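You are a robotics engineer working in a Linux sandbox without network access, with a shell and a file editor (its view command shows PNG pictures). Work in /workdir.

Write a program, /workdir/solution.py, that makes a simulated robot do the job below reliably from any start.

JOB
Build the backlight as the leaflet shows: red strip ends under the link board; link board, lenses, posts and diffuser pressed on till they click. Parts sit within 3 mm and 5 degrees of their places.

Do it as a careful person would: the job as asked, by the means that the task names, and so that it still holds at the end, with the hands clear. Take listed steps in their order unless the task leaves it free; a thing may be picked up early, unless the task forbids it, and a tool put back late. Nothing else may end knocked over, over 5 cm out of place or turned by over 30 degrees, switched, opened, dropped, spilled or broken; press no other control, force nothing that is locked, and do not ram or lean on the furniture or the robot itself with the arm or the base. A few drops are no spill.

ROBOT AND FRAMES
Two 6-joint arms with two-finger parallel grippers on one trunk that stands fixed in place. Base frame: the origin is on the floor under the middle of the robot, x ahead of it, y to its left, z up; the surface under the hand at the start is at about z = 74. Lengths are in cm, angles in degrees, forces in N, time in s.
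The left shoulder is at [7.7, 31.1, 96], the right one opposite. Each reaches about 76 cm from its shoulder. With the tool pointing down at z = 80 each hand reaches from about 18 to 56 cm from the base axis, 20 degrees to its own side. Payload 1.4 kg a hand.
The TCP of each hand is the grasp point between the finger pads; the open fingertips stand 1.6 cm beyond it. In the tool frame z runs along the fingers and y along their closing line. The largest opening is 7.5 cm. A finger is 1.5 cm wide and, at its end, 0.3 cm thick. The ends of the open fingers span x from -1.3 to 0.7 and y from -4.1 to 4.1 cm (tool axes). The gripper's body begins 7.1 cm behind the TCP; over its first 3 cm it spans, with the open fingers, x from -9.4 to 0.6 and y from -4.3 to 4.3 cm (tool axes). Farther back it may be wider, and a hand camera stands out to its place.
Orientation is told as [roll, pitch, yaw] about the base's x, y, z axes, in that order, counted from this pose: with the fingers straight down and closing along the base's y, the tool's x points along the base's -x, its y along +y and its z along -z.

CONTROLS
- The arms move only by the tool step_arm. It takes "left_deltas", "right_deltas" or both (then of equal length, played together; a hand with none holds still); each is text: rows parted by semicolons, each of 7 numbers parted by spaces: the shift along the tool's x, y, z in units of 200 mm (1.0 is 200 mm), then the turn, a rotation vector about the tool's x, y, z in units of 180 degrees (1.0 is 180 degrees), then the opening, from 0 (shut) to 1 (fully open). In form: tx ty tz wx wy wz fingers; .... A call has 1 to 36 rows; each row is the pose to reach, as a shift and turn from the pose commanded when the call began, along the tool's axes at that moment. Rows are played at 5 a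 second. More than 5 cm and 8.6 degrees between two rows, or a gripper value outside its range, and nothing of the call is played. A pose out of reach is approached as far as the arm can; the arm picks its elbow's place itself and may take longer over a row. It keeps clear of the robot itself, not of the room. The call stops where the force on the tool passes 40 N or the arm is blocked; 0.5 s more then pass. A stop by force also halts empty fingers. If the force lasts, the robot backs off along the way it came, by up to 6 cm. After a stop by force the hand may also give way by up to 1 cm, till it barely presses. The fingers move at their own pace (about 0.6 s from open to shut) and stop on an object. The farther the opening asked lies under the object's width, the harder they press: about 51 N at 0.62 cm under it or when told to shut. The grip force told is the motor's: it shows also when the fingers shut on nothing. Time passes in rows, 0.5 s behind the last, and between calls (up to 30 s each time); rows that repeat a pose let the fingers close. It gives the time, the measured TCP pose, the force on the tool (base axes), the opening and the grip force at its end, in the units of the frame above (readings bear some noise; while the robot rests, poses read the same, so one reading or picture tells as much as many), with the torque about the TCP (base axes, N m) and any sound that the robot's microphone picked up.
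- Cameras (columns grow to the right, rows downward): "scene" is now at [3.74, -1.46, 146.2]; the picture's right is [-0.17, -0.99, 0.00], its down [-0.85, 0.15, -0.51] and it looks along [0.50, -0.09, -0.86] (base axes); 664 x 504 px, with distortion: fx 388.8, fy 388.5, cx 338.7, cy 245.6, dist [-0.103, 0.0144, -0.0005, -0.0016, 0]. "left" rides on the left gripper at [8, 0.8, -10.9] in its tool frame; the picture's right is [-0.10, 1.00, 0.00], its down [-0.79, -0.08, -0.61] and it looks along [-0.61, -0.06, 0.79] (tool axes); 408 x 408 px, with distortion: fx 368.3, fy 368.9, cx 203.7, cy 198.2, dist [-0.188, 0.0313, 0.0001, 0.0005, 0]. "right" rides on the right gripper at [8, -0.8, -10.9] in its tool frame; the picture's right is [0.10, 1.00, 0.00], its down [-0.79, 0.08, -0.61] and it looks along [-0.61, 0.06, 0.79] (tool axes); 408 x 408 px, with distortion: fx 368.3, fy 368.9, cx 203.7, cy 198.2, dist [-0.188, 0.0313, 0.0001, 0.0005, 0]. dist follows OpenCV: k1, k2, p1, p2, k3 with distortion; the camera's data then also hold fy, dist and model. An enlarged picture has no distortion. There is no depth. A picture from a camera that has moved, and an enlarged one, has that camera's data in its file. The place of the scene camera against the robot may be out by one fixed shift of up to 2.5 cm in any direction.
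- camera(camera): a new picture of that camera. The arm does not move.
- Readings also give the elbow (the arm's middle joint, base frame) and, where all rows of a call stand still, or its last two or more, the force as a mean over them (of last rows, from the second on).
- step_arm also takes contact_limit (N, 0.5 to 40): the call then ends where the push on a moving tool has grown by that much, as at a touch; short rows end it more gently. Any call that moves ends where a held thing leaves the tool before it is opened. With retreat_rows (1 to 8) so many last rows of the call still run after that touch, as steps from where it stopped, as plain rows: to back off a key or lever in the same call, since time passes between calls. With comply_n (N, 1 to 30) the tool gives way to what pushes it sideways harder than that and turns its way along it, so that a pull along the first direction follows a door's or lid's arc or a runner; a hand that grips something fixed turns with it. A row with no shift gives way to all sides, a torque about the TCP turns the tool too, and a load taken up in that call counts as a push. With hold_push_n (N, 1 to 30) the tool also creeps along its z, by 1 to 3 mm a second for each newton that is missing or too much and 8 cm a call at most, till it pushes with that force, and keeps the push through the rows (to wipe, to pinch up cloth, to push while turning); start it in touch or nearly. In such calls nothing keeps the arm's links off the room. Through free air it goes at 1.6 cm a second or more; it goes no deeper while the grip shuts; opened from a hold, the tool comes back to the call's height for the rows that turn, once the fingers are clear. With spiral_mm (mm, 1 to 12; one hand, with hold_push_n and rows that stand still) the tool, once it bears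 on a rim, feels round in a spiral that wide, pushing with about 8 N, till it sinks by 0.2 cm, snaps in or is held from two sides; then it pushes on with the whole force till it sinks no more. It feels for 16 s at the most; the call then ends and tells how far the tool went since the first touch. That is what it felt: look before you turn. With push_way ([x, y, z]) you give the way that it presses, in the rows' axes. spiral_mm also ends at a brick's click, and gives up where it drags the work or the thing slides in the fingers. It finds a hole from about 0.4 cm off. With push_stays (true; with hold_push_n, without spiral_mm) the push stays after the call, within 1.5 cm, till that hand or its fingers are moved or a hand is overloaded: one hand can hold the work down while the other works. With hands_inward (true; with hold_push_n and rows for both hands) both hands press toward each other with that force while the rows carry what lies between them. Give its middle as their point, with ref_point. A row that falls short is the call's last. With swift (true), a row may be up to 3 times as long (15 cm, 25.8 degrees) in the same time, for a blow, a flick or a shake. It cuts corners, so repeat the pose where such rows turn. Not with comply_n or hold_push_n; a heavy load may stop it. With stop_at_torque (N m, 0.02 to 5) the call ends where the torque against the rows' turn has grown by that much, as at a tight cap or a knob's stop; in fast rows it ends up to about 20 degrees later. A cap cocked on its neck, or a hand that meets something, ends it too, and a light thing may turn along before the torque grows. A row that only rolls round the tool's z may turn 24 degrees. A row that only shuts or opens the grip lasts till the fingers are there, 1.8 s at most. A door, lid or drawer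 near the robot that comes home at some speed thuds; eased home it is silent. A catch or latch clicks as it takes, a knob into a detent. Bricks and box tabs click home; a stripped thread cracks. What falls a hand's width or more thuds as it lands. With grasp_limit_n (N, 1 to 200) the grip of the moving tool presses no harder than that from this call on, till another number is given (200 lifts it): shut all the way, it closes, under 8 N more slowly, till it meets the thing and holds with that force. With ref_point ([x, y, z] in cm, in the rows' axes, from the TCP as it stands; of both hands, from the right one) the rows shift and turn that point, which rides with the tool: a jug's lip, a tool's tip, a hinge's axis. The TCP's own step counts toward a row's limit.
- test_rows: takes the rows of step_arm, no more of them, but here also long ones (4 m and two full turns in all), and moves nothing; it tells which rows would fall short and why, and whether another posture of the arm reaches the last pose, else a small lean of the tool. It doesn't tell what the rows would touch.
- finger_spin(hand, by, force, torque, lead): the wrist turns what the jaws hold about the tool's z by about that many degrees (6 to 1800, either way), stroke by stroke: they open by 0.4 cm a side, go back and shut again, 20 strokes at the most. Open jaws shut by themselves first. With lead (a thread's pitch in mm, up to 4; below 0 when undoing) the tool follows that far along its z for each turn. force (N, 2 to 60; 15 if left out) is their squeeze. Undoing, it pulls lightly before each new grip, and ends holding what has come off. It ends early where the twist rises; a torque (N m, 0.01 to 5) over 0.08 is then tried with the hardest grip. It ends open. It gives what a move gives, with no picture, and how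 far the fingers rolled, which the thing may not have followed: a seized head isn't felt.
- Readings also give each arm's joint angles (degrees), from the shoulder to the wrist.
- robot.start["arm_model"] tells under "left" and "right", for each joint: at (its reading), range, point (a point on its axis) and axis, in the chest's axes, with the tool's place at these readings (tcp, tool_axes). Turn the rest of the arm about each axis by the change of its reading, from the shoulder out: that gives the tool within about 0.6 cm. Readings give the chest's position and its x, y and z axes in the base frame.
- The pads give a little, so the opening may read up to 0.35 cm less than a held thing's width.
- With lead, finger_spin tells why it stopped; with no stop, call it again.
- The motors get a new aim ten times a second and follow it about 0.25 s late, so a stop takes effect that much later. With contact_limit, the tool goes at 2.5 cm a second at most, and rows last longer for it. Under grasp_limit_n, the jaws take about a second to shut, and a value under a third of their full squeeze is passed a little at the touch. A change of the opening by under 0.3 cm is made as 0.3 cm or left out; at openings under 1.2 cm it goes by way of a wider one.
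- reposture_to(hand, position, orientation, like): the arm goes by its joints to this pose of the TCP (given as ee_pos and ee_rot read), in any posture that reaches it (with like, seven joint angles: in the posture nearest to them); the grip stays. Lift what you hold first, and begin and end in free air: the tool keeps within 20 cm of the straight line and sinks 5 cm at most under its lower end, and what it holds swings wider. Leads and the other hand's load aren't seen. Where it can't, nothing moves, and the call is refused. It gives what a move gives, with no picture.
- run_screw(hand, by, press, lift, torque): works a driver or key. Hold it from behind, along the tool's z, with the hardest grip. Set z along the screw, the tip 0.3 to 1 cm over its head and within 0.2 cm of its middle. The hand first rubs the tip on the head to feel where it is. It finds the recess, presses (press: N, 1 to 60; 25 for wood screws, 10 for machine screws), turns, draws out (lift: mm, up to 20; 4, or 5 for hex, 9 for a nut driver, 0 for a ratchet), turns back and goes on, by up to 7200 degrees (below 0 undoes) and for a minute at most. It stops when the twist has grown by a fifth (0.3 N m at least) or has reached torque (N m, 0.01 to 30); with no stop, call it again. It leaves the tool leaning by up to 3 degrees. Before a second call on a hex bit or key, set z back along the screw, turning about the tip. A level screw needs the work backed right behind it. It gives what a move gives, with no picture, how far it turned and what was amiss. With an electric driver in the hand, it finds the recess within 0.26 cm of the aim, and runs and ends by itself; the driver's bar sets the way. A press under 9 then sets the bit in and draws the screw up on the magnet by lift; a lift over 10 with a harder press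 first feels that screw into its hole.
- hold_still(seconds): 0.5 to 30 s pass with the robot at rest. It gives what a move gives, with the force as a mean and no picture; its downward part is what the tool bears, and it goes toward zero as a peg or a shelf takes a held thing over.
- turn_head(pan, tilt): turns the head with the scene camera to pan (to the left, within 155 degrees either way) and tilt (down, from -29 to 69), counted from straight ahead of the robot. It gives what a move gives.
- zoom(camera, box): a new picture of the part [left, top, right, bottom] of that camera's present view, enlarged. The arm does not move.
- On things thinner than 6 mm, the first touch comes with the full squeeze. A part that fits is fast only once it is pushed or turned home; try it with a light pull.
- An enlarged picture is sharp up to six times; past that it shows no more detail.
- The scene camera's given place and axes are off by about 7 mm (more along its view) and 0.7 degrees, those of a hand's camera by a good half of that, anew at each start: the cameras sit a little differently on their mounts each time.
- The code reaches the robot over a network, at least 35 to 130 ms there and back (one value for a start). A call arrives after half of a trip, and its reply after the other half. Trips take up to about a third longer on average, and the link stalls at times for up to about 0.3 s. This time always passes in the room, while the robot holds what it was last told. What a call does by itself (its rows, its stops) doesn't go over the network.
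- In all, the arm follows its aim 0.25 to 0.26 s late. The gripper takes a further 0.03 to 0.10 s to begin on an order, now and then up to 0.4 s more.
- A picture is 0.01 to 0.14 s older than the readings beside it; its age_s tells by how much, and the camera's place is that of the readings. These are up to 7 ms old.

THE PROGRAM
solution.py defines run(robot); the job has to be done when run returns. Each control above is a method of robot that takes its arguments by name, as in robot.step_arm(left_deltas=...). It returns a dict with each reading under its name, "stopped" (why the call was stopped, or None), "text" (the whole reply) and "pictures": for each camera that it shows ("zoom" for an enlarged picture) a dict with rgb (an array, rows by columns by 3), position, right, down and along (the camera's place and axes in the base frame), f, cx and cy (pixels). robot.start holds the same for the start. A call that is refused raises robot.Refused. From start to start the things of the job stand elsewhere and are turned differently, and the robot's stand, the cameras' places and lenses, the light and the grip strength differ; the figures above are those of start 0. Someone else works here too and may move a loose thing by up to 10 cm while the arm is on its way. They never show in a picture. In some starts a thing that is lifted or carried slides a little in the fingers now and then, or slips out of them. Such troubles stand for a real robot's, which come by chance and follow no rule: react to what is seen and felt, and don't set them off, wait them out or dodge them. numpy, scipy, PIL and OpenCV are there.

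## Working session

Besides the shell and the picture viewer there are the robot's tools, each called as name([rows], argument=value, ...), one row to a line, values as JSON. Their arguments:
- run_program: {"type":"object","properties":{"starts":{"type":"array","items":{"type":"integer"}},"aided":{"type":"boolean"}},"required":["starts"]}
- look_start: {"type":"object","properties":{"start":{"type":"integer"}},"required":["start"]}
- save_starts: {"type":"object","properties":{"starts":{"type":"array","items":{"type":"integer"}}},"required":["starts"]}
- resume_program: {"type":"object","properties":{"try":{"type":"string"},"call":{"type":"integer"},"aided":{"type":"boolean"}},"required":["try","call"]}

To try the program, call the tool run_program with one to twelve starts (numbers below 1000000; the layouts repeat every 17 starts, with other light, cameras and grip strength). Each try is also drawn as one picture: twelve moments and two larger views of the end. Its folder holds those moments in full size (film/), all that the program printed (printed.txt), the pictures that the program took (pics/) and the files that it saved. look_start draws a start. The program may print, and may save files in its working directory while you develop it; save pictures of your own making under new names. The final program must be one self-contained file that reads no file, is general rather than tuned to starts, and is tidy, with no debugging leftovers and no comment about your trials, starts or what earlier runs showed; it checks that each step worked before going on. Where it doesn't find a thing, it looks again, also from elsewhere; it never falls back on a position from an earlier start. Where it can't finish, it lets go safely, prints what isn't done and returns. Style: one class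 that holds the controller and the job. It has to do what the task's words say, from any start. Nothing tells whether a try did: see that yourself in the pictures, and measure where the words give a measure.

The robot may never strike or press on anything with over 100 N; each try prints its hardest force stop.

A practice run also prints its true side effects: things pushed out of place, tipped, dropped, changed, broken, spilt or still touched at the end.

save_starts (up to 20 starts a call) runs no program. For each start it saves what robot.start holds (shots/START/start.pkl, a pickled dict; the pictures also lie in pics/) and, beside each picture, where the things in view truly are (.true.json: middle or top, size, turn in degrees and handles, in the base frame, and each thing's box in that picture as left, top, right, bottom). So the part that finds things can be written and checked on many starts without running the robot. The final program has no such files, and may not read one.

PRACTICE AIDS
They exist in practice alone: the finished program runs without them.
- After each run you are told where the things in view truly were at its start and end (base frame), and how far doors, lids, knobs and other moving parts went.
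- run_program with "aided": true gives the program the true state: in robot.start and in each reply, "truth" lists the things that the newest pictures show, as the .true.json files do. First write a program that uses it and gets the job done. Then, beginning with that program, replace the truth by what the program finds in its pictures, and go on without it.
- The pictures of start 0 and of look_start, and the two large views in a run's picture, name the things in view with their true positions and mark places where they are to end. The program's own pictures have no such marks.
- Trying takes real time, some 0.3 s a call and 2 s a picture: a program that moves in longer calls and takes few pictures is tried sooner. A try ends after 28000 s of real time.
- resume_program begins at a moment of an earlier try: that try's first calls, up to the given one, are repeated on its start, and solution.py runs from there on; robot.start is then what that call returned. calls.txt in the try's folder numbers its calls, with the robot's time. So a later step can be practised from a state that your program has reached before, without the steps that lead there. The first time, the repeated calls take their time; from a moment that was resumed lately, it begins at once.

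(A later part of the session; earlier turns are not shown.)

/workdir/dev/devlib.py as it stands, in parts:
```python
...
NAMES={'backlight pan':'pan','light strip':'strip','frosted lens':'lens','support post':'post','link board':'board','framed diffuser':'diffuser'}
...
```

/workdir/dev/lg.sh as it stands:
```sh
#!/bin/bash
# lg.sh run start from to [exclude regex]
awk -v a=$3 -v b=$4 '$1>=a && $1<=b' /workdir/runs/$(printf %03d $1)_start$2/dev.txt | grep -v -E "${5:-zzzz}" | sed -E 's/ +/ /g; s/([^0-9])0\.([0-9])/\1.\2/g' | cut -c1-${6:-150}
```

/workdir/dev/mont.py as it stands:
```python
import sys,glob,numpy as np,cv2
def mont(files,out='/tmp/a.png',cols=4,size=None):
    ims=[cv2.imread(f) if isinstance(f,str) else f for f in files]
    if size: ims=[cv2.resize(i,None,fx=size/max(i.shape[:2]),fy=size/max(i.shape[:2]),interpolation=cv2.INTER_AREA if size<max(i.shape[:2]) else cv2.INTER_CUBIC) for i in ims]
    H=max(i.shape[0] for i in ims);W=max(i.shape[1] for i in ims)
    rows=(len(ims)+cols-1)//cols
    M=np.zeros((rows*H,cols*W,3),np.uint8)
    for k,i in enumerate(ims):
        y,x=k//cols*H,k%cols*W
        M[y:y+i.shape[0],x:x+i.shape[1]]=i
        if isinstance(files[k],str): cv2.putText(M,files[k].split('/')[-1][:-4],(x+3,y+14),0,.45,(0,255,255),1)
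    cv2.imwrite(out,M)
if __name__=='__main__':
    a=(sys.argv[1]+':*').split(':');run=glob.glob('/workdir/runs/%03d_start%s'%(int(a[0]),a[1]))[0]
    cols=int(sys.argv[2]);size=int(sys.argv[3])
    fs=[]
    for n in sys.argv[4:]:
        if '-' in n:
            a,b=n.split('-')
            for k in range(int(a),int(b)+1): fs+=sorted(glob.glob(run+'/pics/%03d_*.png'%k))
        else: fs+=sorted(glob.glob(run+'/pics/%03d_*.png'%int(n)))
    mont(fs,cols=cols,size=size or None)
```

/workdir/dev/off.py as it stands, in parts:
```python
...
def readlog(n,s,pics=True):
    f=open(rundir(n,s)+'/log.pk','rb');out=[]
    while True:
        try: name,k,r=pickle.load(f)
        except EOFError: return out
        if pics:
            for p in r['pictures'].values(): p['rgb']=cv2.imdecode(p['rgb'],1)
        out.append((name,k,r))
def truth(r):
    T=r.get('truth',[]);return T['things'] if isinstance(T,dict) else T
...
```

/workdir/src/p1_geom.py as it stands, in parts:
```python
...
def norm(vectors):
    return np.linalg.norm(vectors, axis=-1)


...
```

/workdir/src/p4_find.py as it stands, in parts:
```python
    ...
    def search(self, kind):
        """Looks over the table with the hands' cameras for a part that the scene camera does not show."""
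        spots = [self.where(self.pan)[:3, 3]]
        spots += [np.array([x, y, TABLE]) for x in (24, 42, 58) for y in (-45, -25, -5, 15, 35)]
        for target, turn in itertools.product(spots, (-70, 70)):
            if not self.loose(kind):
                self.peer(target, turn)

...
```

```bash
cd /workdir/dev; X='guess|blot|peak|seat \(|true err'; bash lg.sh 16 22 404 560 "$X|miss|down|push" 150; echo; bash lg.sh 16 26 567 640 "$X|miss|down|push" 150
```

```text
404 522 ==== SEAT 12 post
404 522 pick post left [32.00 35.56 74.58] .26 28.56 1.30 [-1.11 -.15 .58] .00 False
411 531 at grasp [.04 .02 .01 -.01 -.07 -.10]
412 531 target err [-.15 .11 .04] tilt 90/90
413 532 width 1.18 [-.06 -.01 -.05 .11 -.07 .07]
415 534 hold ((1.00 65 0) (1.00 65 0)) [-.06 .01 -.06 -.07 .13 -.17]
415 534 holding inf (20.73 40.62 1 [32.95 10.55 74.65])
417 542 hold ((.98 65 0) (.98 65 0)) [.00 -.01 -.00 -.10 .18 .01]
417 542 obs False strip 19 [34.65 -7.49 75.09] .54 24 s0
417 542 obs False board 26 [39.12 3.18 75.83] .62 151 s3
421 548 put [.13 .04 .02 -.13 -.10 .22]
424 551 obs False board 26 [39.12 3.19 75.83] .58 168 s3
424 551 pick post right [32.97 10.70 74.64] .76 34.73 1.30 [-1.17 -.16 .66] 6.00 False
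427 561 obs False board 26 [39.12 3.18 75.83] .55 102 s2
435 569 at grasp [-.10 -.03 -.10 -.27 .10 .06]
436 569 target err [-.06 -.00 .04] tilt 90/90
437 571 width 1.18 [.15 .04 .10 .58 .25 -.11]
439 572 hold ((.99 81 1) (.99 81 0)) [.10 .02 .02 .43 .00 .08]
439 572 holding inf (17.97 44.70 1 [30.55 -60.95 74.65])
441 581 hold ((.99 81 0) (.98 81 0)) [-.00 -.01 .01 -.02 -.03 -.02]
445 587 put [-.11 .14 .05 .11 .14 .21]
448 590 pick post right [30.42 -60.89 74.65] 2.96 34.80 1.30 [-1.20 -.15 1.10] 36.00 False
455 598 at grasp [-.02 -.01 -.06 -.13 .18 -.07]
456 598 target err [.23 -.33 .11] tilt 90/90
457 600 width 1.18 [.04 -.02 .05 -.01 .00 .06]
459 602 hold ((1.00 80 0) (1.00 80 0)) [.03 .00 .01 -.58 .09 .20]
459 602 holding inf (7.86 8.54 0 [30.00 -60.00 74.00])
461 607 hold ((.98 80 0) (.98 80 0)) [.01 -.01 .00 -.05 -.09 .08]
465 613 put [.14 .04 .28 .27 -.39 -.08]
468 616 pick post right [29.93 -59.65 74.00] .27 .68 1.30 [.00 -.02 1.77] .09 False
475 625 at grasp [-.04 -.11 .06 -.07 .02 -.01]
476 625 target err [.20 -.16 .12] tilt 0/0
477 627 width 1.18 [-.11 -.12 -.06 .07 -.15 .44]
479 629 hold ((.98 69 0) (.98 68 0)) [-.05 .01 -.08 .07 .03 .09]
479 629 holding .42 None
481 633 hold ((.84 68 1) (.81 66 0)) [.01 -.01 .01 -.01 -.03 .05]
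483 635 hold ((.91 69 0) (.91 69 0)) [-.01 .00 .00 -.01 .05 .02]
485 637 hold ((.99 69 0) (.99 69 0)) [.00 .00 -.00 -.03 -.04 -.02]
487 638 hold ((.97 69 0) (.95 69 0)) [-.00 .00 .00 .07 .00 -.00]
490 642 hold ((.95 69 0) (.95 68 0)) [.00 .00 -.01 -.04 -.02 .06]
492 644 hold ((.99 69 0) (.98 68 0)) [.00 -.00 -.00 -.06 -.11 .02]
494 645 hold ((.96 68 0) (.96 68 0)) [-.00 -.00 .00 -.08 -.09 .04]
496 649 HEARD snap
499 654 ==== SEAT 13 post
499 654 DRAG post left [38.08 6.62 74.65] [-.87 .50 .00] -7.47
502 662 obs False board 26 [39.13 3.17 75.83] .53 183 s0
515 677 obs False pan 11 [38.86 -7.62 73.99] .09 407 s0
515 677 obs True mat 13 [43.26 21.11 73.96] .97 116 s15
515 677 SURVEY moved True {}
515 677 pick post left [37.70 8.08 74.93] 18.42 46.99 2.70 [-.05 -1.47 1.35] 42.01 False
519 686 obs False pan 11 [37.24 -6.07 74.00] .57 58 s1
521 688 obs False pan 11 [37.24 -6.07 74.00] .58 69 s10
521 688 obs True board 26 [36.75 4.70 75.83] .87 26 s19
521 688 obs True post 82 [37.78 8.10 74.67] .97 62 s27
525 693 at grasp [-.06 .26 .03 .20 .83 .50]
526 693 target err [.25 -.44 .07] tilt 90/90
527 695 width 2.62 [.25 -.04 -.24 .24 -2.20 -.93]
529 697 hold ((.96 71 0) (.94 72 2)) [.25 -.01 -.25 .01 -2.44 -.24]
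529 697 holding inf (20.46 39.86 1 [30.55 14.95 74.65])
531 705 hold ((.92 71 0) (.91 69 0)) [-.01 -.01 .01 -.03 .14 .10]
531 705 obs True pan 11 [37.25 -6.10 74.01] .77 39 s16
531 705 obs False mat 13 [43.26 21.09 73.96] .23 30 s16
531 705 obs False rack 15 [23.03 19.20 74.01] .61 49 s36
531 705 obs False board 26 [36.77 4.68 75.84] .33 35 s2
535 711 put [-.06 .03 -.01 .34 -.04 -.13]
538 714 obs False mat 13 [43.26 21.10 73.96] .28 32 s14
538 714 obs False rack 15 [23.02 19.21 74.01] .65 53 s46
538 714 obs False board 26 [36.77 4.68 75.84] .52 39 s3
538 714 pick post right [30.36 15.09 74.65] 3.72 27.42 1.30 [-.02 -1.20 1.11] 36.00 False
541 725 obs False post 82 [30.36 15.10 74.65] .96 102 s36
546 730 at grasp [.02 -.00 -.01 -.06 -.13 -.14]
547 730 target err [.37 -.26 -.02] tilt 90/90
548 732 width 1.18 [-.00 -.00 .03 -.13 .01 .16]
550 734 hold ((1.00 79 0) (1.00 80 0)) [-.01 .02 -.03 .27 -.03 -.11]
550 734 holding inf (7.77 8.38 0 [30.00 -58.00 74.00])
552 741 hold ((.90 76 9) (.96 77 0)) [-.07 -.02 .05 -.38 4.07 .28]
556 746 put [-.01 .00 .22 -.21 .01 -.09]
559 750 pick post right [30.02 -58.44 74.00] .26 .62 1.30 [.02 -.01 1.77] .27 False

567 782 ==== SEAT 13 post
567 782 DRAG post left [73.62 17.99 74.67] [-.87 -.50 .00] 12.93
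583 807 SURVEY moved False {}
583 807 pick post left [70.65 18.17 74.63] 14.44 40.78 2.70 [-.97 -.88 1.35] 48.00 False
585 814 obs False post 235 [70.65 18.17 74.63] .60 89 s9
587 816 obs True post 235 [70.83 18.23 74.83] .98 93 s23
589 818 obs True post 235 [70.87 18.23 74.73] .99 93 s22
593 823 at grasp [-1.09 .09 -.76 2.92 5.71 .72]
593 823 NOTE something keeps the fingers from the post
596 828 DRAG post left [70.87 18.23 74.73] [-.50 .87 .00] 4.71
611 848 SURVEY moved False {}
611 848 pick post left [69.44 21.31 74.63] 4.05 19.43 1.30 [-1.15 -.17 1.20] 42.00 False
618 860 at grasp [.05 .06 -.02 .12 -.16 .18]
619 860 target err [-.17 .22 .04] tilt 90/90
620 862 width 1.17 [-.07 .10 .03 .10 -.17 -.36]
622 863 hold ((.99 77 0) (.99 76 0)) [-.05 .02 .01 .51 -.70 .02]
622 863 holding inf (7.30 7.94 0 [32.00 -6.00 74.00])
624 868 hold ((.93 77 0) (.92 77 0)) [.01 -.01 -.00 -.14 -.20 .03]
624 868 obs False strip 116 [40.19 -23.57 75.09] .41 24 s0
628 874 put [.26 .03 .53 .74 -.68 -.12]
631 878 pick post right [32.28 -5.96 74.00] .24 .65 1.30 [-.02 -.00 1.77] .04 False
640 893 at grasp [.01 .03 -.01 .18 -.01 .02]
```

```bash
cd /workdir/dev; export PYTHONPATH=$PYTHONPATH:.; cat > sl1.py <<'E'
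from off import *
import re
for d in sorted(glob.glob('/workdir/runs/0[1-9]*_start*')):
    if not os.path.exists(d+'/dev.txt'): continue
    txt=open(d+'/dev.txt').read()
    if 'left the' not in txt: continue
    r,s=re.search(r'(\d+)_start(\d+)',d).groups()
    if int(r)<int(sys.argv[1]): continue
    L=readlog(int(r),s,False);kind=None
    for l in txt.split('\n'):
        w=l.split()
        if len(w)>4 and w[2]=='pick': kind=w[3:5];n0=int(w[0])
        if 'left the' in l:
            n=int(w[0]);k=n
            while not L[k][2].get(kind[1]+'_ee_pos'): k-=1
            p=np.array(L[k][2][kind[1]+'_ee_pos']);rows=len(list(L[k][1].values())[0].split(';'))
            before={tuple(t['centre']) for e in L[:n0] for t in truth(e[2])}
            T={(tuple(t['centre']),t['tilt']) for e in L[n:n+14] for t in truth(e[2]) if NAMES.get(t['name'])==kind[0] and all(norm(np.array(t['centre'])-b)>.3 for b in before)}
            print(r,s,n,kind,re.search(r'row \d+|$',l)[0],'of',rows,p,list(T)[:2])
E
python3 sl1.py 10
```

```text
Traceback (most recent call last):
  File "/workdir/dev/sl1.py", line 14, in <module>
    n=int(w[0]);k=n
ValueError: invalid literal for int() with base 10: 'up'
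```

```bash
cd /workdir; ls; ls dev; wc -l src/*; cat dev/mk.sh; cat dev/devlib.py; cat dev/devhead.py
```

```text
__pycache__
dev
pics
runs
shots
solution.py
src
start0
a1.py
a2.py
a3.py
a4.py
a5.py
a6.py
a7.py
a8.py
a9.py
b1.py
b2.py
b3.py
c1.py
c2.py
c3.py
cond.sh
d1.py
d2.py
d3.py
d4.py
d5.py
d6.py
d7.py
d8.py
d9.py
devhead.py
devlib.py
devlib_old.py
e1.py
e2.py
e3.py
e4.py
e5.py
e6.py
e7.py
ed.py
fitpar.py
h1.py
h2.py
h3.py
h4.py
j1.py
j2.py
j3.py
k0.py
kin0.py
land.py
lg.sh
lib0.py
lib1.py
m1.py
m2.py
m3.py
m4.py
mk.sh
mock.py
mockall.sh
models.py
mont.py
off.py
par.json
pl1.py
pl2.py
pl3.py
pl4.py
pv.py
q1.py
q10.py
q2.py
q3.py
q4.py
q5.py
q6.py
q7.py
q8.py
q9.py
r1.py
r2.py
rp.py
sh1.py
sh2.py
sh3.py
sl1.py
story.py
t1.py
t2.py
t3.py
t4.py
t5.py
top.py
u1.py
u2.py
u3.py
u4.py
u5.py
u6.py
u7.py
u8.py
u9.py
v0.py
x1.py
xplate.py
   488 src/p1_geom.py
   338 src/p2_models.py
   424 src/p3_base.py
   264 src/p4_find.py
   137 src/p5_plan.py
   274 src/p6_handle.py
   137 src/p7_job.py
  2062 total
#!/bin/bash
cd /workdir; cat dev/devhead.py src/p[0-9]*.py dev/devlib.py "${@/#/dev/}" > solution.py; python3 -m py_compile solution.py

import pickle,time,traceback,zlib
np.set_printoptions(precision=2,suppress=True,linewidth=200)
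NAMES={'backlight pan':'pan','light strip':'strip','frosted lens':'lens','support post':'post','link board':'board','framed diffuser':'diffuser'}
class Tap:
    def __init__(s,robot):
        s._r=robot;s.start=robot.start;s.Refused=robot.Refused;s.n=0;s.f=open('log.pk','wb');s.truth=[];s.dump(('start',{},robot.start))
    def dump(s,e):
        name,k,r=e;r=dict(r);r['pictures']={c:{**p,'rgb':cv2.imencode('.png',np.ascontiguousarray(p['rgb']))[1]} for c,p in r.get('pictures',{}).items()}
        pickle.dump((name,k,r),s.f);s.f.flush()
    def __getattr__(s,name):
        def call(**k):
            r=getattr(s._r,name)(**k);s.n+=1;s.dump((name,k,r))
            if r.get('pictures'):
                T=r.get('truth',[]);s.truth=T['things'] if isinstance(T,dict) else T
            return r
        return call
LOG=open('dev.txt','w',buffering=1) if not os.environ.get('OFFLINE') else None
def say(*a): print(*a,file=LOG)
def true_pose(t):
    k=NAMES[t['name']];return pose(t['centre'],spin((t['yaw']+(180 if k=='post' and t['tilt']>45 else 0))*Z)@spin((90 if t['tilt']>60 else 0)*Y))@pose((0,0,-t['size'][2]/2))
def fmt(x):
    if isinstance(x,(float,np.floating)): return '%.2f'%x
    if isinstance(x,(tuple,list)): return '('+' '.join(fmt(y) for y in x)+')'
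    if isinstance(x,np.ndarray): return '['+' '.join('%.2f'%y for y in x.ravel())+']'
    return str(x)
class TimeUp(Exception): pass
class Dev(Backlight):
    limit=1600;stop_after=None
    def log(s,*a):
        if a[0] not in('guess','blot','peak') or s.robot.n>12: say(s.robot.n,'%.0f'%s.reply['time_s'],*map(fmt,a))
    def note(s,t): s.log('NOTE',str(t))
    def call(s,c,**k):
        if s.reply['time_s']>s.limit: raise TimeUp()
        r=Backlight.call(s,c,**k)
        if r.get('heard'): s.log('HEARD',r['heard'])
        return r
    def tru(s,thing):
        """true and estimated middle, in the pan's frame"""
        T=[t for t in s.robot.truth if NAMES.get(t['name'])==thing.kind];P=[t for t in s.robot.truth if 'pan' in t['name']]
        if P: s.tp=true_pose(P[0])
        if not T or not hasattr(s,'tp') or not s.pan: return ''
        c=SHAPES[thing.kind].corners;m=carry(s.tp@inverse(s.where(s.pan))@s.where(thing),(c.min(0)+c.max(0))/2)
        t=min(T,key=lambda t:norm(m-t['centre']))
        return 'err %s tilt %.0f/%d'%(fmt(m-t['centre']),angle(s.where(thing)[:3,2],Z),t['tilt'])
    def check_hold(s,arm,pic):
        r=Backlight.check_hold(s,arm,pic);s.log('  true',s.tru(arm.grasp.thing));return r
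    def survey(s):
        r=Backlight.survey(s);s.log('SURVEY moved',r,{k:s.missing(k) for k in COUNT if s.missing(k)});return r
    def observe(s,picture,node,doubt=0,least=0.62,**finger):
        s.last=None;r=Backlight.observe(s,picture,node,doubt,least,**finger);f=s.last
        if r is False or (r and f.surprise>12 and least>0): s.log('   obs',r,node.kind,node.number,s.where(node)[:3,3],f.share,f.count,'s%.0f'%f.surprise)
        return r
    def compare(s,*a,**k): s.last=Backlight.compare(s,*a,**k);return s.last
    def grip(s,arm,o,rows=4):
        if o==0 and getattr(s,'target',None) is not None and s.target in s.nodes: s.log('  target',s.tru(s.target))
        return Backlight.grip(s,arm,o,rows)
    def pick(s,g): s.target=g.thing;Backlight.pick(s,g);s.target=None
    def drag(s,p): s.log('DRAG',p.thing.kind,p.arm.hand,s.where(p.thing)[:3,3],p.way,p.cost);Backlight.drag(s,p)
    def press_on(s,spot): s.log('PRESS',spot);r=Backlight.press_on(s,spot);s.view_of_pan();s.log('  true',[(t['centre'],t['tilt']) for t in s.robot.truth if t['name'] in('framed diffuser','backlight pan')]);return r
    def fill(s,seat):
        s.log('==== SEAT',sum(x.thing is not None for x in s.seats),seat.kind);Backlight.fill(s,seat)
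def run(robot):
    d=Dev(Tap(robot))
    try: d.build()
    except TimeUp: d.log('TIME UP')
    except Exception: say(traceback.format_exc());print(traceback.format_exc()[-300:])
    print('filled',sum(x.thing is not None for x in d.seats),'t',d.reply['time_s'])
import os
os.environ.setdefault('OPENBLAS_NUM_THREADS','1')
```

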